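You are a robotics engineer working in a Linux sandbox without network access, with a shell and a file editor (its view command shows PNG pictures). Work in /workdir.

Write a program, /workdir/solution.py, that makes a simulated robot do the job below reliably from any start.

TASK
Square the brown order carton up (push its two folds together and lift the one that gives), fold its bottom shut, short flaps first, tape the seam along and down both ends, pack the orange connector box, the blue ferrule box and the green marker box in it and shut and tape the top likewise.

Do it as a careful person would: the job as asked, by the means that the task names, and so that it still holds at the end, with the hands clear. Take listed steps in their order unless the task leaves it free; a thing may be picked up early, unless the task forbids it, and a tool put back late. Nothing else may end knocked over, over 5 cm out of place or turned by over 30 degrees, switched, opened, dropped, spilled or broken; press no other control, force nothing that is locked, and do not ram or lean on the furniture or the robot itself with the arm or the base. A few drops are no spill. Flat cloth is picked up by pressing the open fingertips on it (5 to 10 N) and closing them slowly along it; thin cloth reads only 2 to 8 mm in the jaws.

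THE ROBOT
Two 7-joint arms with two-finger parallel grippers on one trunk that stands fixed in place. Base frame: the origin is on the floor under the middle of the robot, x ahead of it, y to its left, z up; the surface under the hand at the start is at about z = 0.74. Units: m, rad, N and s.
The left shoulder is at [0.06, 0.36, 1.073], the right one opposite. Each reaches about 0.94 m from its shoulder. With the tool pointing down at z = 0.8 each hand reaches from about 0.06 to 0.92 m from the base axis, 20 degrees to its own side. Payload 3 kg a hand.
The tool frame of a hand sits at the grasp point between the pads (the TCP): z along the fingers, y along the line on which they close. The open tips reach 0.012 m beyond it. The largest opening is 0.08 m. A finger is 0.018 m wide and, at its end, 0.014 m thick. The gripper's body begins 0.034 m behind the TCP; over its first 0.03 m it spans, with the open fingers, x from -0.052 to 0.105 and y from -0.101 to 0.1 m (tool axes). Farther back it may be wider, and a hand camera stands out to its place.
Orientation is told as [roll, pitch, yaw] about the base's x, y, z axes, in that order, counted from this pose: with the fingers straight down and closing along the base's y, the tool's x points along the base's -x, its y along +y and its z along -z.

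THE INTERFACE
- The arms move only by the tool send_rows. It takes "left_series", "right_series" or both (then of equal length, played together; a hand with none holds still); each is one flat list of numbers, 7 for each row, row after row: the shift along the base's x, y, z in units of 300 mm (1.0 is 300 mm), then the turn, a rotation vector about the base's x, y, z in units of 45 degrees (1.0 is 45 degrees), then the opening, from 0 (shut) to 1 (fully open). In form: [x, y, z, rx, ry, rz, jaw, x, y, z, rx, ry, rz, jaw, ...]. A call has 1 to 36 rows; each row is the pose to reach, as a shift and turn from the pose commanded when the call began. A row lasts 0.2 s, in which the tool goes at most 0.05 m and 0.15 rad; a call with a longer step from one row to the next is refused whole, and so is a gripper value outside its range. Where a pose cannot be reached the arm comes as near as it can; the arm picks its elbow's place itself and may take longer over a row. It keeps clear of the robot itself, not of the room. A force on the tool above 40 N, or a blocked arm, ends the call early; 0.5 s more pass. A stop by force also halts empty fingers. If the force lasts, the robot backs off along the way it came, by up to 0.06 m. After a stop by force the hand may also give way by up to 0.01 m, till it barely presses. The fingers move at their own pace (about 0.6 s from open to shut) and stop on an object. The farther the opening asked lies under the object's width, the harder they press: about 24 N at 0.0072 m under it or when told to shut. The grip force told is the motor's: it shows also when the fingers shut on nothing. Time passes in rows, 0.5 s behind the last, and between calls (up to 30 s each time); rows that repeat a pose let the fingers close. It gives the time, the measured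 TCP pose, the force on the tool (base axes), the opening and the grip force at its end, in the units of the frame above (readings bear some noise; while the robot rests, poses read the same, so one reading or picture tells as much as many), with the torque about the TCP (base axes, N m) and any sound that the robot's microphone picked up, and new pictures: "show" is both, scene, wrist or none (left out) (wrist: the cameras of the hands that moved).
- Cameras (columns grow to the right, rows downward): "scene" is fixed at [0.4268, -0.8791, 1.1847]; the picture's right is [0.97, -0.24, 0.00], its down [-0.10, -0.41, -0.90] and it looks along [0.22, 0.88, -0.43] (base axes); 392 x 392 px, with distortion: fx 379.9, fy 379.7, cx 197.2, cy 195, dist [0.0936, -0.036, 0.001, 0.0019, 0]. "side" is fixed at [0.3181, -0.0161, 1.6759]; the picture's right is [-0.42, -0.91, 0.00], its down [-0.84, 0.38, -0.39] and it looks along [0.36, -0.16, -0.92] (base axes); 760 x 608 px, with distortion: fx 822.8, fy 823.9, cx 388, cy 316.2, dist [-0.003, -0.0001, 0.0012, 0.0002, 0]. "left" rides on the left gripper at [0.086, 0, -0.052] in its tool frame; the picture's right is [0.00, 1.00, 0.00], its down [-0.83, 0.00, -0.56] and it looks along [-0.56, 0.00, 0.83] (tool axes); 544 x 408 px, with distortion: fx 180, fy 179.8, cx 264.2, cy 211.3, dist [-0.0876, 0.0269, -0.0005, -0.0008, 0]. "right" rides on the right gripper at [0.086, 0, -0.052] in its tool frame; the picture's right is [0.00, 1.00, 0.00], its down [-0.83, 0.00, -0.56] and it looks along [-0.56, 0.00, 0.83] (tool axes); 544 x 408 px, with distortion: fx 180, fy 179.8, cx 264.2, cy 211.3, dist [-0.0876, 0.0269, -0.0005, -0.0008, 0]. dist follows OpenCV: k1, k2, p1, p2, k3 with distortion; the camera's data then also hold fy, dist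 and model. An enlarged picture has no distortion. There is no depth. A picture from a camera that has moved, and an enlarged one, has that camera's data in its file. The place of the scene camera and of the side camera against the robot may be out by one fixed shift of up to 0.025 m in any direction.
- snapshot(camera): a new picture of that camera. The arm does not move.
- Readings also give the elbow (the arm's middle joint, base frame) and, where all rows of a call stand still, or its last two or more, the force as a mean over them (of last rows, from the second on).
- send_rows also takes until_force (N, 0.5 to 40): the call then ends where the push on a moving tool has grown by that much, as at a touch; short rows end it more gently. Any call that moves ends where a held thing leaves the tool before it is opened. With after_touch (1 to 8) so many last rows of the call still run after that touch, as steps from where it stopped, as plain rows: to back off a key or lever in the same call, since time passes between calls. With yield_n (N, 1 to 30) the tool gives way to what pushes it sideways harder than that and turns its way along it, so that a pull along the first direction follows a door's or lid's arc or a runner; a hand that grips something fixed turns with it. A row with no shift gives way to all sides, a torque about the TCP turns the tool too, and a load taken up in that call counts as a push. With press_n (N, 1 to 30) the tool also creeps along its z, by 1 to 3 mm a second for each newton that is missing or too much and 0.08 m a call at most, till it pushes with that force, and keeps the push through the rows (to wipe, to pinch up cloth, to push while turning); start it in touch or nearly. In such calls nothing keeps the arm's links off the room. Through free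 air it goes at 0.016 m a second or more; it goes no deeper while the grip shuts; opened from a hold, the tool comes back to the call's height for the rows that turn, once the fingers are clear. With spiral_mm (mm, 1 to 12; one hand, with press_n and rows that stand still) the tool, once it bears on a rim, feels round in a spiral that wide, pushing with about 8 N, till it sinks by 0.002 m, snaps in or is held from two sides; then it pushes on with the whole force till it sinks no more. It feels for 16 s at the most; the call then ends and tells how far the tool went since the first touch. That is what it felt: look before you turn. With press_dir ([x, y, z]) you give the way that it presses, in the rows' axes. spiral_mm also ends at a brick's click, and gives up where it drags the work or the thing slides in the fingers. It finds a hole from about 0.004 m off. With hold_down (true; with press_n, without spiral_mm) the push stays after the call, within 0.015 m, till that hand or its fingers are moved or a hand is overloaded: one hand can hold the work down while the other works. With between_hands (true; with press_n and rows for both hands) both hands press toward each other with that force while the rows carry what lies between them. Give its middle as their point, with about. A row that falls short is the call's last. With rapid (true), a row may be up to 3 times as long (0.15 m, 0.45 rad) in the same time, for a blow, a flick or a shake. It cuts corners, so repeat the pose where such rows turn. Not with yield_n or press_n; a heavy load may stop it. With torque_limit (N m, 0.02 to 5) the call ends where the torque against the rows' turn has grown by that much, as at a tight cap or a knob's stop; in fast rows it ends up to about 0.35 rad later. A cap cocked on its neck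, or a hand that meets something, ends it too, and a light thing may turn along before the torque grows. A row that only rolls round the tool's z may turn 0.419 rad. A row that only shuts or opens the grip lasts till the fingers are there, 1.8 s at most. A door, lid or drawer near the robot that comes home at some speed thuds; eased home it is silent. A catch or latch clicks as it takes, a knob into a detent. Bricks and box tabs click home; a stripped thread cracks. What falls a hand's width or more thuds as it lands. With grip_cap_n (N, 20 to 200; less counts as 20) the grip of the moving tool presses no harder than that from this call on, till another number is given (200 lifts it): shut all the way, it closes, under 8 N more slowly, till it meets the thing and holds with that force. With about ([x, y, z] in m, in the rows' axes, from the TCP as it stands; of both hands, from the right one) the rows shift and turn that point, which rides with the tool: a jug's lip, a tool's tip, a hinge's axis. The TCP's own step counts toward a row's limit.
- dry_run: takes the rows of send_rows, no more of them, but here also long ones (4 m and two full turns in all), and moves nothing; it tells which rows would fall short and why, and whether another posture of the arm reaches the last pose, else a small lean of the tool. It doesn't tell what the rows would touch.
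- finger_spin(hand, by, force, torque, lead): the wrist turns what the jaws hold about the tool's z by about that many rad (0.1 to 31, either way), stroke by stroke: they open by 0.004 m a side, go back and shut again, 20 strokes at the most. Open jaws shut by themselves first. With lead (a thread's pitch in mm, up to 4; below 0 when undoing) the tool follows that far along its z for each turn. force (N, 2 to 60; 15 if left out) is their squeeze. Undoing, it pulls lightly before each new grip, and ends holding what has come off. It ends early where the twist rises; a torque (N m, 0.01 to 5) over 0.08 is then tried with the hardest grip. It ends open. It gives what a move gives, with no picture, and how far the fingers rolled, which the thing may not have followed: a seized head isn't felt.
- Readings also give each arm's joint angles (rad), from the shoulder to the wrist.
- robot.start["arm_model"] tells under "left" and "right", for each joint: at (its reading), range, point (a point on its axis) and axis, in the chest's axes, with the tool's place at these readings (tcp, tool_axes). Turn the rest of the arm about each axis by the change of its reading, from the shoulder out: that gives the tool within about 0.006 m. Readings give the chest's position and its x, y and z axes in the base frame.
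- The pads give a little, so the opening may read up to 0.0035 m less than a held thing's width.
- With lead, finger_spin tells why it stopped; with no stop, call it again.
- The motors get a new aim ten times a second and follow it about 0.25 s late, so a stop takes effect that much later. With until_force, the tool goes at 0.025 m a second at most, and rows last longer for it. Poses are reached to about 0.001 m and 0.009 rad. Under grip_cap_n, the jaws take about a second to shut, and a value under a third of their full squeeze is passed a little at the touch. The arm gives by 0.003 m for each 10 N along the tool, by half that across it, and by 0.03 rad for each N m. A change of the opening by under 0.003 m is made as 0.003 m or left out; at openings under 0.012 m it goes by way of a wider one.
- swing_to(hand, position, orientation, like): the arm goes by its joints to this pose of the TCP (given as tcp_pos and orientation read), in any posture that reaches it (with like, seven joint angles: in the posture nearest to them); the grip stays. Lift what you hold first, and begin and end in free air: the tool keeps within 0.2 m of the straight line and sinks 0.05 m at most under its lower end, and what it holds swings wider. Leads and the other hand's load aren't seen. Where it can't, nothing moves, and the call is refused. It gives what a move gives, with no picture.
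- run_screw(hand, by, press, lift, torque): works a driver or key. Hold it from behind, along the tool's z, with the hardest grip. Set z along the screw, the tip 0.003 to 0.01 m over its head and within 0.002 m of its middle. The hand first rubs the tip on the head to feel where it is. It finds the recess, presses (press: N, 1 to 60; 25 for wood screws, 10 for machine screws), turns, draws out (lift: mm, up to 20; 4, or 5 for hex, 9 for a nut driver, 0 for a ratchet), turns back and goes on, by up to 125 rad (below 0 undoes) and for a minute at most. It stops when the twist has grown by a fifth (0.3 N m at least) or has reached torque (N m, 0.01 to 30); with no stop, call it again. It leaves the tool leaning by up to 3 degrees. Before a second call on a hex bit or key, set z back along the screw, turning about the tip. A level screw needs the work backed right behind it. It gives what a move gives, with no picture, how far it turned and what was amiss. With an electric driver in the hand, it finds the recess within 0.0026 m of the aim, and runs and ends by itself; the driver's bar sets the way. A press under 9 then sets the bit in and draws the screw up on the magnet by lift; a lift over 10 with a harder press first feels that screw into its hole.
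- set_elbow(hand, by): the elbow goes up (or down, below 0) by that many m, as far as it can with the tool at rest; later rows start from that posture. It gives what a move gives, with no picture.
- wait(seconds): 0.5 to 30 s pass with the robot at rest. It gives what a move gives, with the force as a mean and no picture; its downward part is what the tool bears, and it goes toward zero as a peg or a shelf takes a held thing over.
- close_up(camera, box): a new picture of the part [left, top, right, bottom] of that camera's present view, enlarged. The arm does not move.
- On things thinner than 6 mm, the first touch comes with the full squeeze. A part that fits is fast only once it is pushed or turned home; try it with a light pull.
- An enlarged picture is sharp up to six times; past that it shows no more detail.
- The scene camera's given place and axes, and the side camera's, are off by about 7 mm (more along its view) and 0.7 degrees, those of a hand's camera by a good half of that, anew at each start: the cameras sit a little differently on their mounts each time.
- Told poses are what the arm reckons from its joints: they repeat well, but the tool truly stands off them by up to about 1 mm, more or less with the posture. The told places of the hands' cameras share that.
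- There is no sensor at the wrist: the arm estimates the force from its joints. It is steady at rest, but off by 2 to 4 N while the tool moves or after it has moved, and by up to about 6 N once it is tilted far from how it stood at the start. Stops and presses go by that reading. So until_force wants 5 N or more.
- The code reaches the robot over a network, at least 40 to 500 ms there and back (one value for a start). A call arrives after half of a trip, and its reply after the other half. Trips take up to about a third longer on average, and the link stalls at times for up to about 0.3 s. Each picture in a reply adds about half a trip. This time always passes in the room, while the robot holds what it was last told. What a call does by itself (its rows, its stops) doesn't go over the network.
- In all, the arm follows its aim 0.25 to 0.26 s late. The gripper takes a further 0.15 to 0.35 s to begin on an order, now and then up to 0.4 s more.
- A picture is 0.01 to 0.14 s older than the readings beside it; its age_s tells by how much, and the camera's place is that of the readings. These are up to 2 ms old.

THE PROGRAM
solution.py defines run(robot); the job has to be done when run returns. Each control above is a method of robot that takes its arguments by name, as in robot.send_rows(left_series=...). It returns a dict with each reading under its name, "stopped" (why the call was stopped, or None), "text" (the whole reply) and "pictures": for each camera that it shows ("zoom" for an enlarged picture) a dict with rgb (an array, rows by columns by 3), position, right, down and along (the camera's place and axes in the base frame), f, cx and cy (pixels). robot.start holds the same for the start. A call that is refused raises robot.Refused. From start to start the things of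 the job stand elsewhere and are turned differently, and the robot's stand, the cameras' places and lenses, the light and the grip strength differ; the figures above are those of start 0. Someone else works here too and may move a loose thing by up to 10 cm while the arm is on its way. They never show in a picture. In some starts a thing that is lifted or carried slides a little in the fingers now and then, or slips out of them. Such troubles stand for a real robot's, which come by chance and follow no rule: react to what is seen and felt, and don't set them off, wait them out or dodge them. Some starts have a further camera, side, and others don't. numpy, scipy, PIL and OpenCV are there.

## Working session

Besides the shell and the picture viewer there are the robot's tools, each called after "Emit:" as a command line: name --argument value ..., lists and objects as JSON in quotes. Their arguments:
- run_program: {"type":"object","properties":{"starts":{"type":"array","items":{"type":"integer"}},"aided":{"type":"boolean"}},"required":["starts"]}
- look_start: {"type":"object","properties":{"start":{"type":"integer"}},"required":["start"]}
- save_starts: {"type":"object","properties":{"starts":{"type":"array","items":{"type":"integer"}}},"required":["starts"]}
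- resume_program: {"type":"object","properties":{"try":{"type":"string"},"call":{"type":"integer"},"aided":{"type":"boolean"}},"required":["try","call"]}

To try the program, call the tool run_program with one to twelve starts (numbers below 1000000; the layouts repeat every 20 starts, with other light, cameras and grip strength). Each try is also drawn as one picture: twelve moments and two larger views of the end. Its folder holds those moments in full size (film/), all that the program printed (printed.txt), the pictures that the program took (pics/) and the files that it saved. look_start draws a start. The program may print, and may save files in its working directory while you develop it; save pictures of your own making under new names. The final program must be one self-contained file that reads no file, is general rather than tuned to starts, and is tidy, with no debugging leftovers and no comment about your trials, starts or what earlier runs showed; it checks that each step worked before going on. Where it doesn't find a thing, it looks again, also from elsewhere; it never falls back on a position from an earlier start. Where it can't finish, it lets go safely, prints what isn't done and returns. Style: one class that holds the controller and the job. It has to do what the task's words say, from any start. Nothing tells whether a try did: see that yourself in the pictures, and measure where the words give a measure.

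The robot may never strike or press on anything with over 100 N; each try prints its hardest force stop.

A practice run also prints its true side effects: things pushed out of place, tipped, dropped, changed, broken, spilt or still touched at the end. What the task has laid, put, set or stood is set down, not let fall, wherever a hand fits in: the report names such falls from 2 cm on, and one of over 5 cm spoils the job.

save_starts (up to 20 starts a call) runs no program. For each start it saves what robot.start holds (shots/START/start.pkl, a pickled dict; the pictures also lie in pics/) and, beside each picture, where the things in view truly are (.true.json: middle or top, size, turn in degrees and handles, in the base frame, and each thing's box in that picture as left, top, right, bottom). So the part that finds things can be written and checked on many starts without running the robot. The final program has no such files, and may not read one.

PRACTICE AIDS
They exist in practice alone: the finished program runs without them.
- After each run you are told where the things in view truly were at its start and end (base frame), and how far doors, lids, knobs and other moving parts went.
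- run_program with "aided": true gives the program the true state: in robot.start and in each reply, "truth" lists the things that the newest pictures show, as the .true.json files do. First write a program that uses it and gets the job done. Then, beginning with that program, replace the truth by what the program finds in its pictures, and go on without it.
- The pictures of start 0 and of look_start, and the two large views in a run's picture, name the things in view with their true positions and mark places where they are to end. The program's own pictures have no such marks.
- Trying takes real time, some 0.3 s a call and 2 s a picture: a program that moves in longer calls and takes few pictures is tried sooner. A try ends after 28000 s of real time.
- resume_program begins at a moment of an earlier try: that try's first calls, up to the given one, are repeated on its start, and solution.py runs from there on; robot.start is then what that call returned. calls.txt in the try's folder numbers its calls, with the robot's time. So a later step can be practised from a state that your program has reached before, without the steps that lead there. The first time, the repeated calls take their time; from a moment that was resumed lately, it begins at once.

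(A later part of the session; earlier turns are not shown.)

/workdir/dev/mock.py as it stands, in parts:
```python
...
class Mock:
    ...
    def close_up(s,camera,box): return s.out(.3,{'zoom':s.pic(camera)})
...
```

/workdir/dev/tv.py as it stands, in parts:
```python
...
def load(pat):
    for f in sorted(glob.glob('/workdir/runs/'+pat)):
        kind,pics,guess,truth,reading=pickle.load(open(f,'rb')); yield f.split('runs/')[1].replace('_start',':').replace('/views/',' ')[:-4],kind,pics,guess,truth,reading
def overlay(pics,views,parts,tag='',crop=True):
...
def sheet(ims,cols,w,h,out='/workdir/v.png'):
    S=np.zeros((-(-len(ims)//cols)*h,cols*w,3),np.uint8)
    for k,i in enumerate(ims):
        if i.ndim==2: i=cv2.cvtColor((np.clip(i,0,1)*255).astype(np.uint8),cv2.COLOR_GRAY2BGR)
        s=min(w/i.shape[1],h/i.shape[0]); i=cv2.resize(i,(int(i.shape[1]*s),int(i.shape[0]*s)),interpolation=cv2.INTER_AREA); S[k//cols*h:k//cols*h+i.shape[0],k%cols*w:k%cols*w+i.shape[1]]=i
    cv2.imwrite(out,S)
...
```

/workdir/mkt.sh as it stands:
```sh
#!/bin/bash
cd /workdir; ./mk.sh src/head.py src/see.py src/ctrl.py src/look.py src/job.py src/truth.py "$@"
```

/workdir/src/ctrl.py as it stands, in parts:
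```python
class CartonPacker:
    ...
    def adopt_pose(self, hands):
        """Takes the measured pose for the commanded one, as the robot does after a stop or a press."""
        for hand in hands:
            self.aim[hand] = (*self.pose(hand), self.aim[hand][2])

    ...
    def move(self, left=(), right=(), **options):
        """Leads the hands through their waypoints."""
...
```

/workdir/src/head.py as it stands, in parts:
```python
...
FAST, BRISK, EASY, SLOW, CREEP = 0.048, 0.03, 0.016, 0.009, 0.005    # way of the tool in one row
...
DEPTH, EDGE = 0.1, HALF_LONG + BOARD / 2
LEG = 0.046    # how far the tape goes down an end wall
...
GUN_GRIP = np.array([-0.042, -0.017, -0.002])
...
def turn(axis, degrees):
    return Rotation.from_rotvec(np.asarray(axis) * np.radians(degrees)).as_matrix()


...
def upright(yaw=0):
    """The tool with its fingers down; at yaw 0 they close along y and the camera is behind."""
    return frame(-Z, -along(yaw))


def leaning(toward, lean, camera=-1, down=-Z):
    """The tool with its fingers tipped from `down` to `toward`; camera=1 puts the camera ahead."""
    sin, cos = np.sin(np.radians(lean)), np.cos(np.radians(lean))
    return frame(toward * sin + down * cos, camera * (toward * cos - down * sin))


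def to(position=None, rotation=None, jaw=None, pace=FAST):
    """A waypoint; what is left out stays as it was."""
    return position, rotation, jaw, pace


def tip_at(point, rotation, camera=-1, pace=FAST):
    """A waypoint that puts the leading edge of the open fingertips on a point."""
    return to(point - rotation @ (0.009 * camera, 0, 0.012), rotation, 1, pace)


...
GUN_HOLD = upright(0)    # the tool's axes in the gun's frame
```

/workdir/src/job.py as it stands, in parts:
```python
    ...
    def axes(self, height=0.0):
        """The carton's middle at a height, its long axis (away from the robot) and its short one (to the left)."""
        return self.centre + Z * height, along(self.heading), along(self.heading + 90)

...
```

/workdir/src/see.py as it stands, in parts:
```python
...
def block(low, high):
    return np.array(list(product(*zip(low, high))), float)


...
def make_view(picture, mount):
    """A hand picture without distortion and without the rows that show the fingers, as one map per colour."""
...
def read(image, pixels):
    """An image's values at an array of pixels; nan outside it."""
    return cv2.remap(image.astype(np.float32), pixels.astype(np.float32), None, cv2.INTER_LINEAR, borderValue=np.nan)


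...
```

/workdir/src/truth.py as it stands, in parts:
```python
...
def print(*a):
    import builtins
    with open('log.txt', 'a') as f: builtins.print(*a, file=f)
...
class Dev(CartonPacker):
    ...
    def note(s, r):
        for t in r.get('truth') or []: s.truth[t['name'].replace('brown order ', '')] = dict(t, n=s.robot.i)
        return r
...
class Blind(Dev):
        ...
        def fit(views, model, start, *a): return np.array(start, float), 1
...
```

View /workdir/v.png

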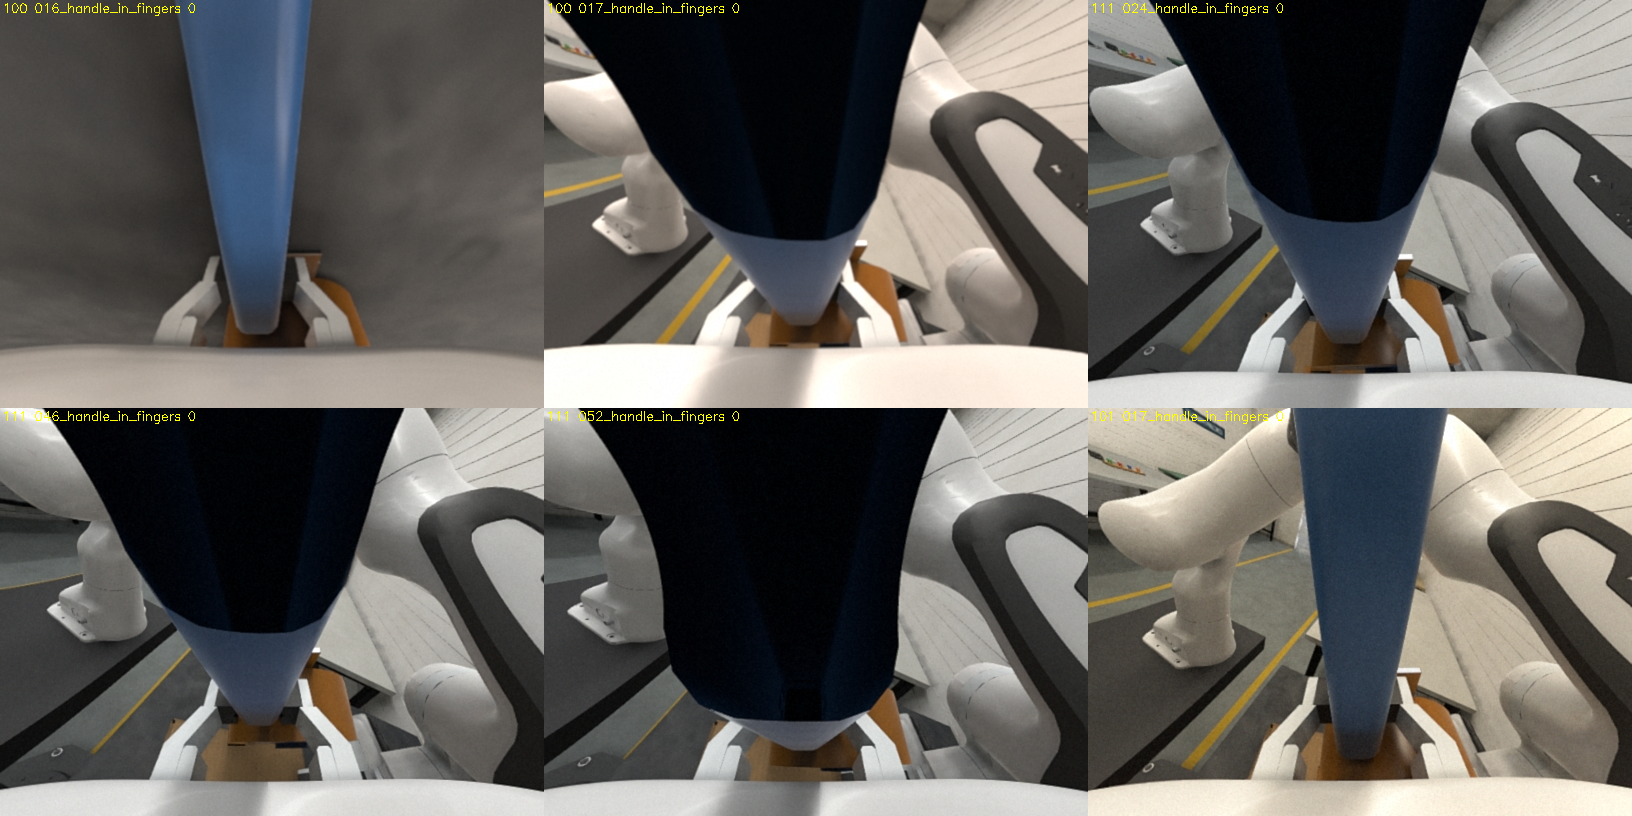

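```bash
cd /workdir; sed -n '/^#120 /,/^#127/p' runs/050_start102/log.txt | cut -c1-200 | sed 's/<tape_near_half//'; echo; sed -n '/^#149 /,/^#155/p' runs/050_start102/log.txt | cut -c1-200| sed 's/<tape_near_half//'; echo; sed -n '/^#290 /,/^#297/p' runs/050_start110/log.txt | cut -c1-200| sed 's/<tape_near_half//'; cat > dev/t21.py <<'E'
exec(open('/workdir/dev/tv.py').read())
ims=[]
for tag,kind,pics,st,T,r in list(load('050_start1[01][015]/views/*handle*'))+list(load('050_start107/views/*handle*')):
    v=[make_view(pics[0],st['mounts']['right'])]
    position=np.array(r['right_tcp_pos']); rotation=Rotation.from_euler('xyz', r['right_orientation']).as_matrix()@upright()
    if rotation[2,2]<-.9: continue
    def handle(rise, tip, aside, swing):
        corners=block((-0.09,-0.028,-0.014),(-0.026,-0.006,0.014))
        corners = (corners - GUN_GRIP) @ (turn(Y, tip) @ turn(Z, swing)).T + (0, aside, rise)
        return [('blue', position + corners @ (rotation @ GUN_HOLD.T).T)]
    F=[fit(v,handle,(0,t,0,0),(0.004,8,0.003,2)) for t in (0,8,16,24,32)]
    b=max(F,key=lambda f:f[1]); print(tag[:12],' '.join('%5.1f %5.1f %.2f |'%(f[0][0]*1000,f[0][1],f[1]) for f in F))
    if b[0][1]>3: ims+=overlay(pics,v,handle(*b[0]),tag[:12]+' %.1f %.1f'%(b[0][0]*1000,b[0][1]),False)
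sheet(ims,4,400,200)
E
python dev/t21.py
```

```text
#120 t302 tape_along |r p[0.485 0.12  1.128] w21.8 g35 M[ 0.3 -0.   0.3] 
#121 t308 tape_along |r p[0.406 0.1   1.12 ] e[  0.2  -0.3 -10.9] F[2. 1. 6.] w21.8 g34 M[ 0.4 -0.2  0.4] heard: rip, rip, rip, rip 
#122 t316 tape_down |l p[0.638 0.152 0.938] |r p[0.251 0.062 1.058] e[-0.7  0.4 -5.5] w21.8 g34 M[0.2 0.1 0.3] 
#123 t321 tape_down |l p[0.625 0.15  0.904] |r p[0.209 0.051 0.996] e[-1.  -0.1 -5.2] w21.8 g34 M[0.1 0.1 0.3] 
#124 t322 tape_down |r p[0.211 0.051 0.995] w21.8 g34 M[-0.1  0.   0. ] 
#125 t326 tape_down |r p[0.223 0.055 0.955] e[11.5  3.7 -0.3] F[-10.  -2.  -3.] w22.4 g34 M[0.  0.8 0.2] 
#126 t328 tape_down |r p[0.297 0.072 1.039] e[ 2.3 -0.2 -0.4] F[-5. -2. -3.] w22.4 g34 M[-0.1  0.7  0. ] heard: snap, rip, snap 
#127 t331 tape_down |l p[0.638 0.153 1.028] |r p[ 0.405 -0.076  1.118] e[3.1 0.5 0.1] w21.8 g34 M[0.2 0.1 0.2] 

#149 t381 tape_along |r p[0.49  0.116 1.128] w21.8 g34 M[0.2 0.  0.2] 
#150 t387 tape_along |r p[0.413 0.094 1.12 ] e[  1.8   0.2 -11.7] F[ 2. -1.  8.] w21.8 g34 M[ 0.4 -0.2  0.2] heard: rip, rip, rip, rip 
#151 t395 tape_down |l p[0.64  0.156 0.937] |r p[0.259 0.049 1.059] e[-1.2 -0.4 -4.1] w21.8 g34 M[0.3 0.  0.1] 
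#152 t399 tape_down |l p[0.627 0.153 0.903] |r p[0.217 0.036 0.996] e[-1.3 -1.2 -4.4] w21.8 g34 M[0.3 0.1 0.1] 
#153 t400 tape_down |r p[0.22  0.038 0.994] w21.8 g35 M[0.2 0.  0.2] 
#154 t404 tape_down |r p[0.23  0.042 0.954] e[10.6  4.2 -0.9] F[-11.  -2.  -3.] w22.4 g34 M[0.  0.8 0.1] heard: rip, rip 
#155 t406 tape_down |r p[0.304 0.062 1.039] e[2.9 0.3 0.3] F[-5. -1. -5.] w22.7 g34 M[0.  0.8 0.2] heard: snap 

#290 t675 tape_along |r p[0.49  0.115 1.05 ] w21.9 g43 M[ 0.   0.3 -0.1] 
#291 t681 tape_along |r p[0.41  0.095 1.044] e[-0.8  0.2 -9.8] F[-0.  1.  5.] w21.9 g43 M[ 0.1  0.1 -0. ] heard: rip, rip, rip 
#292 t689 tape_down |l p[0.641 0.152 0.862] |r p[0.259 0.057 0.989] e[ 0.6  0.5 -1.3] w21.9 g43 M[-0.   0.3 -0.1] 
#293 t693 tape_down |l p[0.629 0.149 0.826] |r p[0.214 0.045 0.922] e[ 0.4  0.1 -1.9] w21.9 g43 M[-0.1  0.4 -0.2] 
#294 t694 tape_down |r p[0.214 0.045 0.917] w21.9 g43 M[-0.2  0.5 -0.2] 
#295 t698 tape_down |r p[0.223 0.048 0.878] e[ 8.1  2.2 -0. ] F[-13.  -4.  -1.] w21.9 g43 M[-0.2  1.  -0. ] 
#296 t700 tape_down |r p[0.298 0.066 0.962] e[ 2.4  0.6 -0.7] F[-6. -2. -2.] w22.1 g43 M[-0.2  1.  -0.1] heard: snap 
#297 t702 tape_down |l p[0.643 0.153 0.95 ] |r p[ 0.411 -0.081  1.041] e[ 4.5  0.6 -0.2] w21.9 g43 M[ 0.1  0.3 -0.1] 
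050:100 017_   0.2   0.3 0.04 |   0.2   7.5 0.02 |   1.2  18.4 0.02 |   0.0  24.0 0.00 |   0.0  32.0 0.00 |
050:101 017_   0.0   2.1 0.15 |   0.2   9.3 0.20 |   0.5  17.1 0.20 |   0.3  24.6 0.10 |   0.0  32.0 0.00 |
050:101 024_   0.0   0.9 0.12 |   0.2   9.4 0.17 |   0.5  17.1 0.20 |   0.4  24.7 0.08 |   0.0  32.0 0.00 |
050:101 041_   0.0  -0.3 0.04 |   0.0   9.3 0.17 |  -0.0  16.7 0.19 |   0.7  25.4 0.14 |   0.0  32.0 0.00 |
050:101 048_  -0.0  -0.6 0.06 |   0.3   9.3 0.11 |   0.2  16.9 0.20 |   0.4  24.7 0.23 |   0.0  32.0 0.00 |
050:105 017_   0.0   2.0 0.10 |   1.3  11.5 0.22 |   0.7  18.6 0.32 |  -0.7  23.5 0.34 |   0.0  32.0 0.00 |
050:105 024_  -0.0   2.4 0.09 |   1.5  10.9 0.20 |   1.7  20.0 0.28 |   0.1  24.6 0.28 |   0.0  32.0 0.00 |
050:105 041_   0.0   1.3 0.08 |   0.1   9.4 0.08 |   0.2  17.0 0.11 |   0.1  24.3 0.12 |   0.0  32.0 0.00 |
050:105 048_   0.1   1.4 0.09 |   1.3  11.3 0.20 |   0.8  19.0 0.32 |  -0.6  23.9 0.36 |   0.0  32.0 0.00 |
050:110 018_  -0.6  -2.8 0.29 |   0.4  10.2 0.30 |   0.6  18.5 0.37 |  -0.4  25.0 0.36 |  -2.1  29.8 0.32 |
050:110 025_  -1.3  -4.6 0.31 |   0.3  10.3 0.29 |   0.2  18.6 0.35 |  -1.0  24.3 0.36 |  -2.7  28.7 0.29 |
050:110 045_  -1.7  -5.3 0.33 |   0.3  10.4 0.33 |   0.1  18.3 0.40 |  -1.2  23.7 0.37 |  -2.9  28.2 0.29 |
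050:110 057_  -1.4  -4.6 0.31 |   0.4  10.4 0.33 |   0.4  18.8 0.35 |  -0.9  24.2 0.36 |  -2.6  28.8 0.29 |
050:110 072_  -1.2  -4.3 0.31 |   0.3  10.5 0.32 |   0.3  18.8 0.39 |  -1.0  24.3 0.36 |  -2.6  29.0 0.32 |
050:111 017_   0.0   1.2 0.08 |   0.1   9.4 0.11 |   0.1  16.8 0.17 |   0.0  24.1 0.10 |   0.0  32.0 0.00 |
050:111 024_   0.6   1.2 0.04 |   1.2  12.0 0.28 |  -0.5  14.1 0.31 |  -2.2  16.1 0.31 |   0.0  32.0 0.00 |
050:111 029_   0.0   1.3 0.06 |   0.1   9.3 0.09 |   0.1  16.9 0.15 |   0.1  24.2 0.10 |   0.0  32.0 0.00 |
050:111 046_  -1.4  -2.3 0.11 |   1.4  12.7 0.13 |  -0.4  14.8 0.19 |  -2.0  16.7 0.19 |   0.0  32.0 0.00 |
050:111 052_  -1.5  -2.5 0.19 |  -2.1   3.1 0.12 |  -0.5  14.8 0.16 |  -0.4  22.4 0.11 |   0.0  32.0 0.00 |
050:111 058_   0.0   1.3 0.08 |   0.0   9.6 0.17 |   0.0  16.8 0.20 |   0.6  25.1 0.07 |   0.0  32.0 0.00 |
050:111 065_  -1.5  -6.6 0.09 |   0.2   9.3 0.11 |   0.3  17.3 0.17 |   0.3  24.6 0.10 |   0.0  32.0 0.00 |
050:107 027_  -1.9  -7.8 0.08 |   0.1   9.0 0.08 |   0.2  17.3 0.15 |   0.1  24.3 0.11 |   0.0  32.0 0.00 |
050:107 034_  -0.9  -6.1 0.10 |   3.0  14.6 0.17 |   2.0  20.5 0.28 |   0.0  24.2 0.18 |   0.0  32.0 0.00 |
050:107 051_  -0.8  -5.7 0.09 |   3.6  15.7 0.11 |   2.5  21.3 0.21 |   0.2  24.4 0.10 |   0.0  32.0 0.00 |
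050:107 058_  -0.1  -0.4 0.08 |   3.0  14.6 0.16 |   2.2  20.7 0.20 |   0.0  24.0 0.00 |   0.0  32.0 0.00 |
```

View /workdir/v.png

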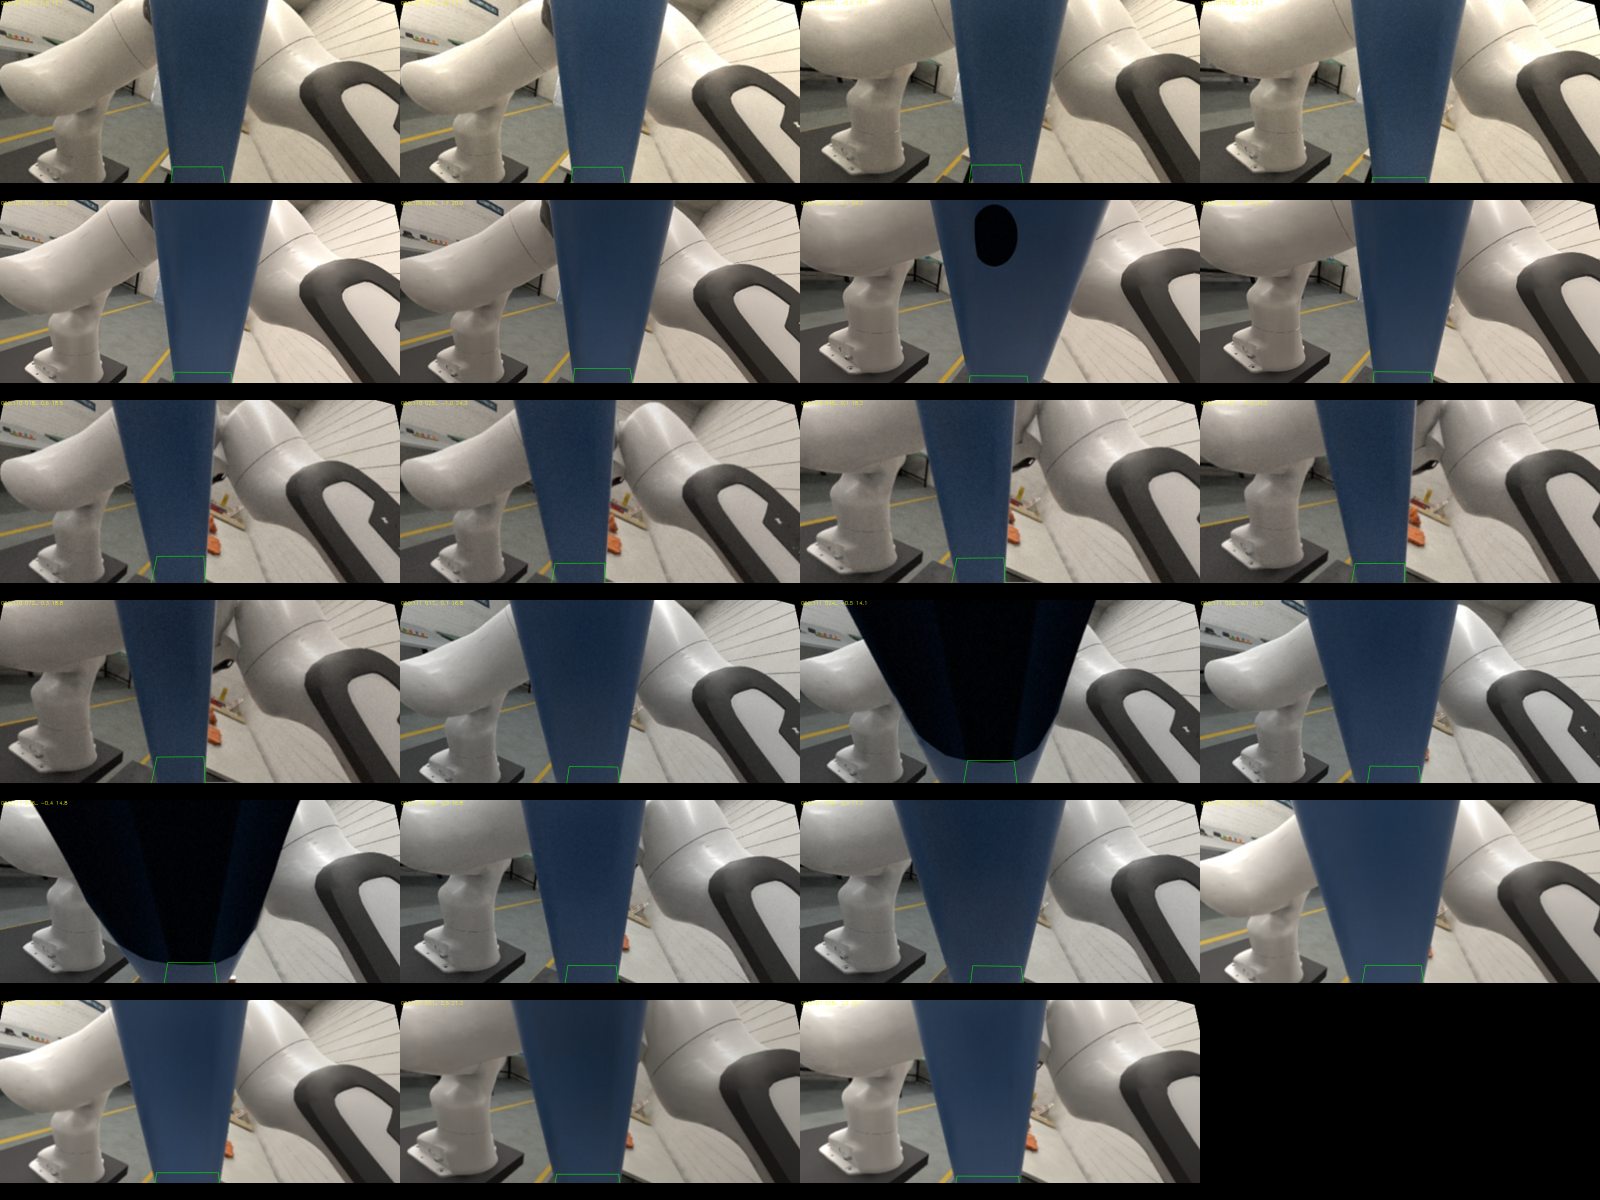

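```bash
cd /workdir; cat > dev/z1.py <<'E'

class _Look(Dev):
    def send(s, series, **kw):
        super().send(series, **kw)
        if s.robot.i >= s.robot.upto:
            s.note(s.robot.close_up(camera='scene', box=[90, 90, 220, 220]))
            t = s.truth.get('blue tape gun'); print('      gun', {k: t[k] for k in t if k not in ('name', 'box')} if t else None)
            print('      wall', *(s.truth[k]['centre'] for k in ('carton left wall', 'carton right wall') if k in s.truth))
    def put_gun_back(s):
        if s.robot.i >= s.robot.upto: raise SystemExit
        super().put_gun_back()
def run(robot):
    try: _Look(robot).run()
    except SystemExit: pass
E
R="'050_start110',290" ./mkt.sh dev/z1.py
```

```text
(no output)
```

Emit:
resume_program --try "050_start110" --call 290 --aided true

```text
start 110: the program ran to its end; ended at 712 s after 15 calls; force stops 0; side effects: oc gun is still touched; picture: runs/051_start110/film.png
truly, at the start (base frame, m): brown order carton middle [0.425, -0.161, 0.742], turned 8.0 degrees; orange connector box middle [0.448, 0.199, 0.76], turned 109.0 degrees; brown order carton inside top [0.431, -0.205, 0.823], turned 8.0 degrees; blue ferrule box middle [0.418, 0.07, 0.758], turned -64.0 degrees; green marker box middle [0.62, 0.143, 0.756], turned -21.0 degrees; brown order carton back top flap middle [0.571, -0.049, 0.751], turned to 0.0 degrees (shut 90.0, open 0.0); brown order carton back bottom flap middle [0.595, -0.23, 0.751], turned to 0.0 degrees (shut 90.0, open 0.0); brown order carton front top flap middle [0.412, -0.07, 0.742], turned to 0.0 degrees (shut 90.0, open 0.0); brown order carton left top flap middle [0.383, -0.078, 0.748], turned to 0.0 degrees (shut 90.0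, open 0.0); brown order carton right bottom flap middle [0.625, -0.222, 0.745], turned to -0.0 degrees (shut 90.0, open 0.0); brown order carton front bottom flap middle [0.437, -0.251, 0.742], turned to 0.0 degrees (shut 90.0, open 0.0); brown order carton left bottom flap middle [0.407, -0.252, 0.748], turned to 0.0 degrees (shut 90.0, open 0.0); brown order carton back wall middle [0.583, -0.139, 0.751], turned to 178.0 degrees (shut 90.0, open 0.0); brown order carton left wall middle [0.395, -0.165, 0.748], turned to 2.0 degrees (shut 90.0, open 0.0); carton leaflet middle [0.857, -0.126, 0.873], turned -85.0 degrees; blue tape gun middle [0.417, -0.598, 0.769], turned 2.0 degrees
truly, at the end (base frame, m): brown order carton middle [0.484, 0.209, 0.792], turned 12.0 degrees; orange connector box middle [0.504, 0.127, 0.763], turned -77.0 degrees; brown order carton inside top [0.501, 0.129, 0.748], turned 12.0 degrees; blue ferrule box middle [0.574, 0.145, 0.765], turned 104.0 degrees; green marker box middle [0.429, 0.111, 0.763], turned 103.0 degrees; blue tape gun middle [0.446, -0.073, 1.012], turned 15.0 degrees; brown order carton back top flap middle [0.516, 0.091, 0.843], turned to 90.1 degrees (shut 90.0, open 0.0); brown order carton front top flap middle [0.493, 0.17, 0.843], turned to 90.1 degrees (shut 90.0, open 0.0); brown order carton back wall middle [0.524, 0.051, 0.792], turned to 92.4 degrees (shut 90.0, open 0.0); brown order carton left top flap middle [0.434, 0.117, 0.839], turned to 89.8 degrees (shut 90.0, open 0.0); brown order carton back bottom flap middle [0.516, 0.091, 0.742], turned to 90.0 degrees (shut 90.0, open 0.0); brown order carton front bottom flap middle [0.493, 0.17, 0.742], turned to 90.0 degrees (shut 90.0, open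 0.0); brown order carton left bottom flap middle [0.434, 0.117, 0.745], turned to 89.7 degrees (shut 90.0, open 0.0); brown order carton left wall middle [0.395, 0.107, 0.792], turned to 87.6 degrees (shut 90.0, open 0.0); carton leaflet middle [0.857, -0.126, 0.873], turned -85.0 degrees
truly, parts that move: brown order carton back top flap turns from 90 (shut) to 0 (open) degrees: 0 at the start, -44.2 to 90.3 on the way, 90.1 at the end; brown order carton back bottom flap turns from 90 (shut) to 0 (open) degrees: 0 at the start, 0 to 90.4 on the way, 90 at the end; brown order carton front top flap turns from 90 (shut) to 0 (open) degrees: 0 at the start, -44.2 to 90.3 on the way, 90.1 at the end; brown order carton left top flap turns from 90 (shut) to 0 (open) degrees: 0 at the start, -43.4 to 102.5 on the way, 89.8 at the end; brown order carton right bottom flap turns from 90 (shut) to 0 (open) degrees: -0 at the start, -0.1 to 164.8 on the way, 89.7 at the end; brown order carton front bottom flap turns from 90 (shut) to 0 (open) degrees: 0 at the start, 0 to 90.4 on the way, 90 at the end; brown order carton left bottom flap turns from 90 (shut) to 0 (open) degrees: 0 at the start, 0 to 166.1 on the way, 89.7 at the end; brown order carton back wall turns from 90 (shut) to 0 (open) degrees: 178 at the start, 90.1 to 178 on the way, 92.4 at the end
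```

```bash
cd /workdir; sed -n '/live from/,$p' runs/051_start110/log.txt | cut -c1-230| sed 's/<tape_near_half//'; ./vw 4 400 400 'pics/*zoom*.png'
```

```text
======== live from here 290
#290 t675 tape_along |r p[0.49  0.115 1.05 ] w21.9 g43 M[ 0.   0.3 -0.1] 
      gun {'centre': [0.522, 0.121, 1.016], 'size': [0.307, 0.125, 0.058], 'yaw': 14.0, 'tilt': 90, 'foot_top_z': [0.85, 1.182], 'handles': [[0.472, 0.109, 1.096]], 'n': 291}
      wall [0.394, 0.095, 0.792]
#292 t690 tape_along |r p[0.41  0.095 1.044] e[-0.5  0.3 -9.6] F[-2. -0.  8.] w21.9 g43 M[ 0.1  0.2 -0. ] heard: rip, rip, rip 
      gun {'centre': [0.433, 0.1, 1.003], 'size': [0.307, 0.125, 0.058], 'yaw': 16.0, 'tilt': 90, 'foot_top_z': [0.843, 1.164], 'handles': [[0.405, 0.092, 1.094]], 'n': 293}
      wall [0.394, 0.095, 0.792]
#294 t698 tape_down |l p[0.641 0.152 0.862] |r p[0.259 0.056 0.989] e[ 0.3 -0.1 -1.6] w21.9 g43 M[-0.   0.4  0. ] 
      gun {'centre': [0.303, 0.066, 0.976], 'size': [0.307, 0.125, 0.058], 'yaw': 14.0, 'tilt': 90, 'foot_top_z': [0.833, 1.119], 'handles': [[0.221, 0.045, 1.019]], 'n': 295}
      wall [0.396, 0.096, 0.792] [0.611, 0.156, 0.792]
#296 t703 tape_down |l p[0.629 0.149 0.826] |r p[0.214 0.045 0.922] e[ 0.5  0.1 -2. ] w21.9 g43 M[ 0.   0.3 -0.1] 
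      gun {'centre': [0.26, 0.056, 0.928], 'size': [0.307, 0.125, 0.058], 'yaw': 14.0, 'tilt': 90, 'foot_top_z': [0.83, 1.026], 'handles': [[0.168, 0.032, 0.934]], 'n': 297}
      wall [0.391, 0.098, 0.792] [0.608, 0.154, 0.792]
#298 t704 tape_down |r p[0.214 0.046 0.918] e[-1.2 -0.  -0.2] w21.9 g43 M[ 0.   0.4 -0. ] 
      gun {'centre': [0.259, 0.055, 0.924], 'size': [0.307, 0.125, 0.058], 'yaw': 14.0, 'tilt': 90, 'foot_top_z': [0.824, 1.023], 'handles': [[0.168, 0.032, 0.93]], 'n': 299}
      wall [0.391, 0.098, 0.792] [0.608, 0.154, 0.792]
#300 t708 tape_down |r p[0.224 0.048 0.878] e[9.4 2.8 0.2] F[-12.  -3.  -0.] w22.1 g43 M[-0.1  1.1 -0.1] 
      gun {'centre': [0.27, 0.059, 0.882], 'size': [0.307, 0.125, 0.058], 'yaw': 15.0, 'tilt': 90, 'foot_top_z': [0.779, 0.985], 'handles': [[0.178, 0.035, 0.892]], 'n': 301}
      wall [0.397, 0.108, 0.792] [0.615, 0.154, 0.792]
#302 t710 tape_down |r p[0.299 0.066 0.962] e[ 2.3  0.2 -1.2] F[-7. -0. -2.] w22.1 g44 M[-0.2  0.9 -0.3] heard: snap 
      gun {'centre': [0.338, 0.075, 0.939], 'size': [0.307, 0.125, 0.058], 'yaw': 14.0, 'tilt': 90, 'foot_top_z': [0.779, 1.098], 'handles': [[0.269, 0.057, 1.002]], 'n': 303}
      wall [0.394, 0.107, 0.792] [0.613, 0.153, 0.792]
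#304 t712 tape_down |l p[0.642 0.153 0.95 ] |r p[ 0.41  -0.081  1.04 ] e[ 3.1  0.7 -0.7] w21.9 g43 M[ 0.1  0.3 -0.1] 
      gun {'centre': [0.446, -0.073, 1.012], 'size': [0.307, 0.125, 0.058], 'yaw': 15.0, 'tilt': 90, 'foot_top_z': [0.849, 1.176], 'handles': [[0.385, -0.089, 1.083]], 'n': 305}
      wall [0.395, 0.107, 0.792] [0.614, 0.153, 0.792]
```

View /workdir/v.png

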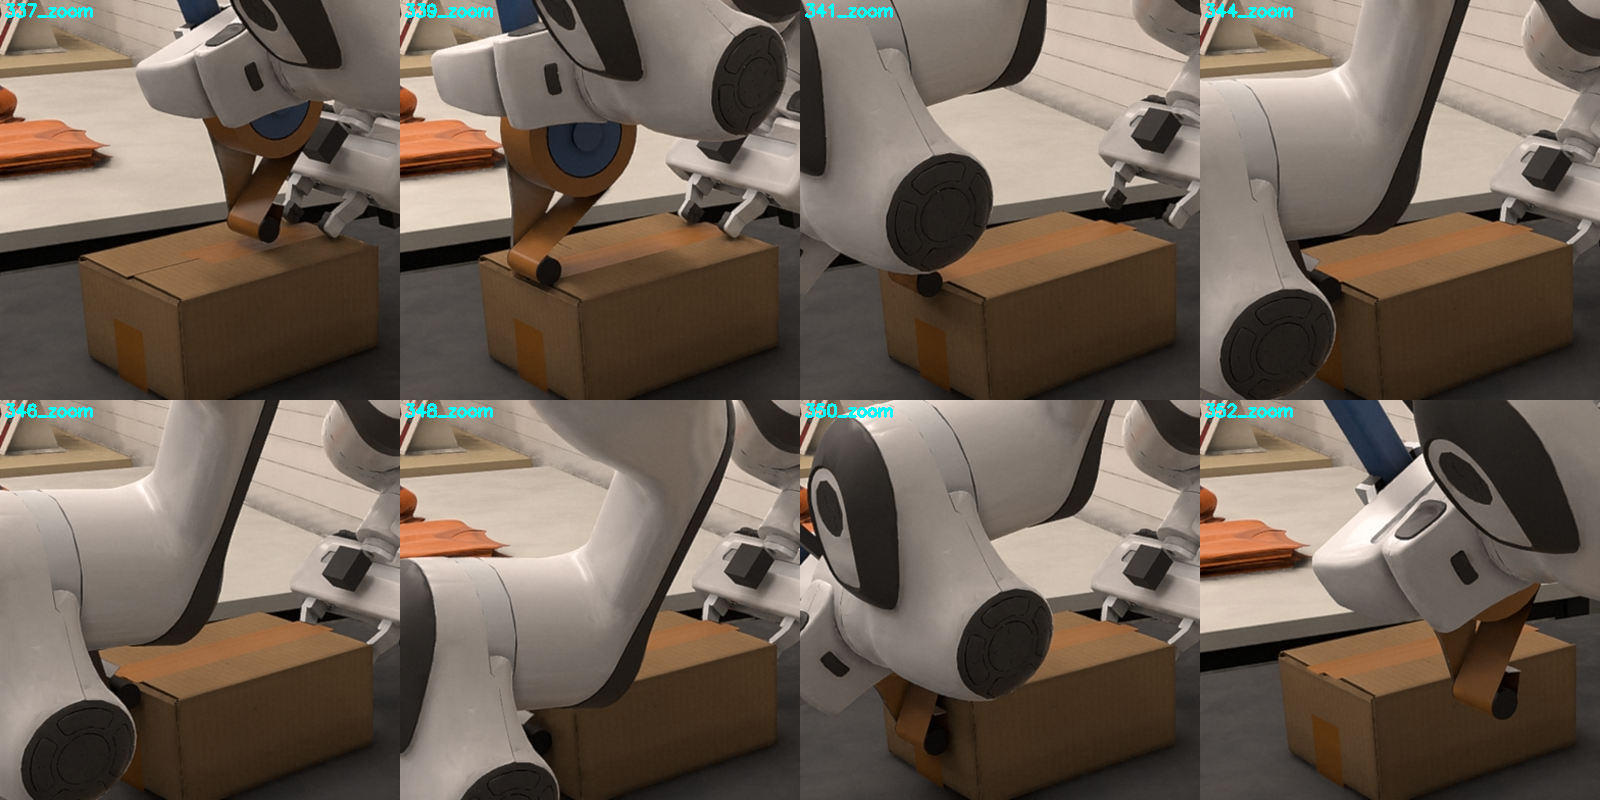

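```bash
cd /workdir; for d in runs/050_*; do echo -n "${d#*start}: "; grep -B2 "taped [TF]" $d/log.txt | grep -v "flaps\|^--" | sed -E 's/.*carton \[.*\] (\S+) d(\[[^]]*\]) (\S+) \[ *(\S+).*/\1 \2 \3 sk\4/; s/.*taped (.).*/\1 |/' | tr '\n' ' '; echo; done
```

```text
100: 
101: 15.4 [4. 1.] 2.4 sk-3. T | 17.0 [ 4. -1.] 2.6 sk-3. T | 11.8 [1. 4.] -2.3 sk2. T | 12.4 [2. 4.] -2.5 sk2. T | 
102: 14.6 [3. 5.] 2.4 sk-4. T | 16.2 [ 5. -2.] 2.1 sk-4. F | 18.5 [3. 4.] 2.3 sk-4. T | 11.4 [1. 9.] -2.2 sk1. T | 11.4 [2. 3.] -2.2 sk1. T | 
103: 13.9 [5. 2.] 2.2 sk-4. T | 16.0 [5. 0.] 2.1 sk-4. T | 15.2 [1. 2.] 0.8 sk1. F | 13.0 [5. 1.] -2.2 sk1. T | 11.8 [4. 3.] -2.3 sk1. T | 
104: 15.2 [4. 5.] 2.4 sk-3. T | 17.1 [4. 3.] 2.7 sk-3. T | 11.5 [4. 3.] -2.5 sk3. T | 12.4 [3. 4.] -2.1 sk3. T | 
105: 15.6 [ 5. -0.] 2.8 sk-3. T | 16.6 [ 6. -3.] 2.8 sk-3. T | 10.5 [3. 6.] -2.4 sk2. T | 12.0 [ 4. -0.] -2.2 sk3. T | 
106: 14.7 [5. 3.] 2.2 sk-3. T | 16.3 [ 6. -0.] 2.4 sk-3. T | 9.0 [4. 5.] -2.4 sk2. T | 11.4 [4. 1.] -2.3 sk2. T | 
107: 12.9 [2. 2.] 0.5 sk-3. F | 14.9 [6. 5.] 2.0 sk-3. T | 16.4 [5. 3.] 2.2 sk-3. T | 9.1 [6. 1.] -2.6 sk1. T | 11.4 [5. 2.] -2.4 sk2. T | 
108: 13.6 [5. 6.] 1.9 sk-3. T | 15.5 [7. 0.] 1.9 sk-3. T | 8.5 [5. 3.] -2.4 sk2. T | 11.2 [5. 3.] -2.6 sk2. T | 
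109: 14.5 [4. 7.] 2.4 sk-3. T | 15.8 [3. 6.] 2.4 sk-3. T | 10.4 [3. 2.] -2.5 sk2. T | 11.6 [3. 6.] -2.8 sk2. T | 
110: 16.3 [ 4. -1.] 3.0 sk-2. T | 16.9 [ 4. -0.] 3.0 sk-2. T | 9.6 [2. 4.] -1.6 sk2. T | 14.1 [2. 0.] -0.2 sk3. F | 12.2 [2. 6.] -1.9 sk3. F | 12.1 [ 0. -0.] -0.1 sk3. F | 10.0 [2. 1.] -2.1 sk3. T | 
111: 14.0 [3. 4.] 2.1 sk-2. T | 16.4 [5. 4.] 2.5 sk-3. F | 18.4 [3. 2.] 2.1 sk-3. T | 25.8 [ 49. -19.] 11.7 sk2. F | 28.8 [28. -6.] 17.1 sk2. F | 11.0 [ 3. -0.] -2.7 sk2. T | 11.1 [3. 2.] -2.6 sk2. T | 
```

```bash
cd /workdir; cat > dev/z2.py <<'E'

class _Var(Dev):
    def tape_down(self):
        if self.robot.i < self.robot.upto: return super().tape_down()
        top, ahead, _ = self.axes(self.height)
        seam = self.on_seam
        def back(gap, height, pace):
            return tip_at(top + ahead * (EDGE + gap) + Z * height, leaning(-ahead, 45), pace=pace)
        def corner(angle, radius):
            sin, cos = np.sin(np.radians(angle)), np.cos(np.radians(angle))
            return seam(EDGE + radius * sin, radius * cos, 97 + 69 * angle / 90, CREEP)
        self.move([to(), back(-0.02, 0.025, EASY), back(0.014, 0.012, EASY), back(0.012, -0.024, EASY), back(0.001, -0.024, CREEP)],
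                  [corner(0, 0.013), corner(30, 0.014), corner(60, 0.015), corner(90, 0.016)])
        self.adopt_pose(['right'])
        self.move(right=[seam(EDGE + 0.015, -0.006, 166, CREEP)])
        self.move(right=[to()] * 14 + [seam(EDGE + 0.015, -LEG, 166, 0.004), to()], press_n=13, press_dir=[float(number) for number in ahead])
        raise SystemExit
def run(robot):
    try: _Var(robot).run()
    except SystemExit: pass
E
R="'050_start110',291" ./mkt.sh dev/z2.py
```

```text
(no output)
```

Emit:
resume_program --try "050_start110" --call 291

```text
start 110: the program ran to its end; ended at 710 s after 4 calls; force stops 0; side effects: oc carton right is still touched; oc gun is still touched; picture: runs/052_start110/film.png
truly, at the start (base frame, m): brown order carton middle [0.425, -0.161, 0.742], turned 8.0 degrees; orange connector box middle [0.448, 0.199, 0.76], turned 109.0 degrees; brown order carton inside top [0.431, -0.205, 0.823], turned 8.0 degrees; blue ferrule box middle [0.418, 0.07, 0.758], turned -64.0 degrees; green marker box middle [0.62, 0.143, 0.756], turned -21.0 degrees; brown order carton back top flap middle [0.571, -0.049, 0.751], turned to 0.0 degrees (shut 90.0, open 0.0); brown order carton back bottom flap middle [0.595, -0.23, 0.751], turned to 0.0 degrees (shut 90.0, open 0.0); brown order carton front top flap middle [0.412, -0.07, 0.742], turned to 0.0 degrees (shut 90.0, open 0.0); brown order carton left top flap middle [0.383, -0.078, 0.748], turned to 0.0 degrees (shut 90.0, open 0.0); brown order carton right bottom flap middle [0.625, -0.222, 0.745], turned to -0.0 degrees (shut 90.0, open 0.0); brown order carton front bottom flap middle [0.437, -0.251, 0.742], turned to 0.0 degrees (shut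 90.0, open 0.0); brown order carton left bottom flap middle [0.407, -0.252, 0.748], turned to 0.0 degrees (shut 90.0, open 0.0); brown order carton back wall middle [0.583, -0.139, 0.751], turned to 178.0 degrees (shut 90.0, open 0.0); brown order carton left wall middle [0.395, -0.165, 0.748], turned to 2.0 degrees (shut 90.0, open 0.0); carton leaflet middle [0.857, -0.126, 0.873], turned -85.0 degrees; blue tape gun middle [0.417, -0.598, 0.769], turned 2.0 degrees
truly, at the end (base frame, m): brown order carton middle [0.487, 0.205, 0.792], turned 12.0 degrees; brown order carton right wall middle [0.617, 0.149, 0.792], turned to 87.6 degrees (shut 90.0, open 0.0); brown order carton right top flap middle [0.578, 0.139, 0.839], turned to 89.9 degrees (shut 90.0, open 0.0); blue tape gun middle [0.27, 0.059, 0.883], turned 15.0 degrees; brown order carton back top flap middle [0.519, 0.087, 0.843], turned to 90.1 degrees (shut 90.0, open 0.0); brown order carton front top flap middle [0.496, 0.166, 0.843], turned to 90.2 degrees (shut 90.0, open 0.0); brown order carton back wall middle [0.528, 0.047, 0.792], turned to 92.4 degrees (shut 90.0, open 0.0); brown order carton front bottom flap middle [0.496, 0.166, 0.742], turned to 90.0 degrees (shut 90.0, open 0.0); brown order carton left top flap middle [0.438, 0.113, 0.839], turned to 89.9 degrees (shut 90.0, open 0.0); brown order carton left wall middle [0.398, 0.103, 0.792], turned to 87.6 degrees (shut 90.0, open 0.0); carton leaflet middle [0.857, -0.126, 0.873], turned -85.0 degrees
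truly, parts that move: brown order carton back top flap turns from 90 (shut) to 0 (open) degrees: 0 at the start, 0 to 90.2 on the way, 90.1 at the end; brown order carton back bottom flap turns from 90 (shut) to 0 (open) degrees: 0 at the start, 0 to 0 on the way, 0 at the end; brown order carton front top flap turns from 90 (shut) to 0 (open) degrees: 0 at the start, 0 to 90.2 on the way, 90.2 at the end; brown order carton left top flap turns from 90 (shut) to 0 (open) degrees: 0 at the start, 0 to 89.9 on the way, 89.9 at the end; brown order carton right bottom flap turns from 90 (shut) to 0 (open) degrees: -0 at the start, -0 to -0 on the way, -0 at the end; brown order carton front bottom flap turns from 90 (shut) to 0 (open) degrees: 0 at the start, 0 to 90 on the way, 90 at the end; brown order carton left bottom flap turns from 90 (shut) to 0 (open) degrees: 0 at the start, 0 to 0 on the way, 0 at the end; brown order carton back wall turns from 90 (shut) to 0 (open) degrees: 178 at the start, 92.4 to 178 on the way, 92.4 at the end
```

```bash
cd /workdir; sed -n '/live from/,$p' runs/052_start110/log.txt | cut -c1-230| sed 's/<tape_near_half//'
```

```text
======== live from here 291
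#291 t681 tape_along |r p[0.41  0.095 1.044] e[-0.8  0.2 -9.8] F[-0.  1.  5.] w21.9 g43 M[ 0.1  0.1 -0. ] heard: rip, rip, rip 
#292 t699 tape_down |l p[0.641 0.152 0.862] |r p[0.259 0.057 0.989] e[ 0.3  0.1 -1.4] w21.9 g43 M[0.1 0.4 0.1] 
#293 t704 tape_down |l p[0.629 0.149 0.826] |r p[0.214 0.045 0.922] e[ 0.3 -0.4 -2.2] w21.9 g43 M[-0.   0.4 -0.2] 
#294 t704 tape_down |r p[0.214 0.046 0.918] w21.9 g44 M[-0.   0.5 -0.1] 
#295 t710 tape_down |r p[0.224 0.049 0.879] e[9.4 3.4 1. ] F[-13.  -3.  -2.] w22.1 g43 M[-0.3  1.1 -0.1] heard: rip, rip 
```

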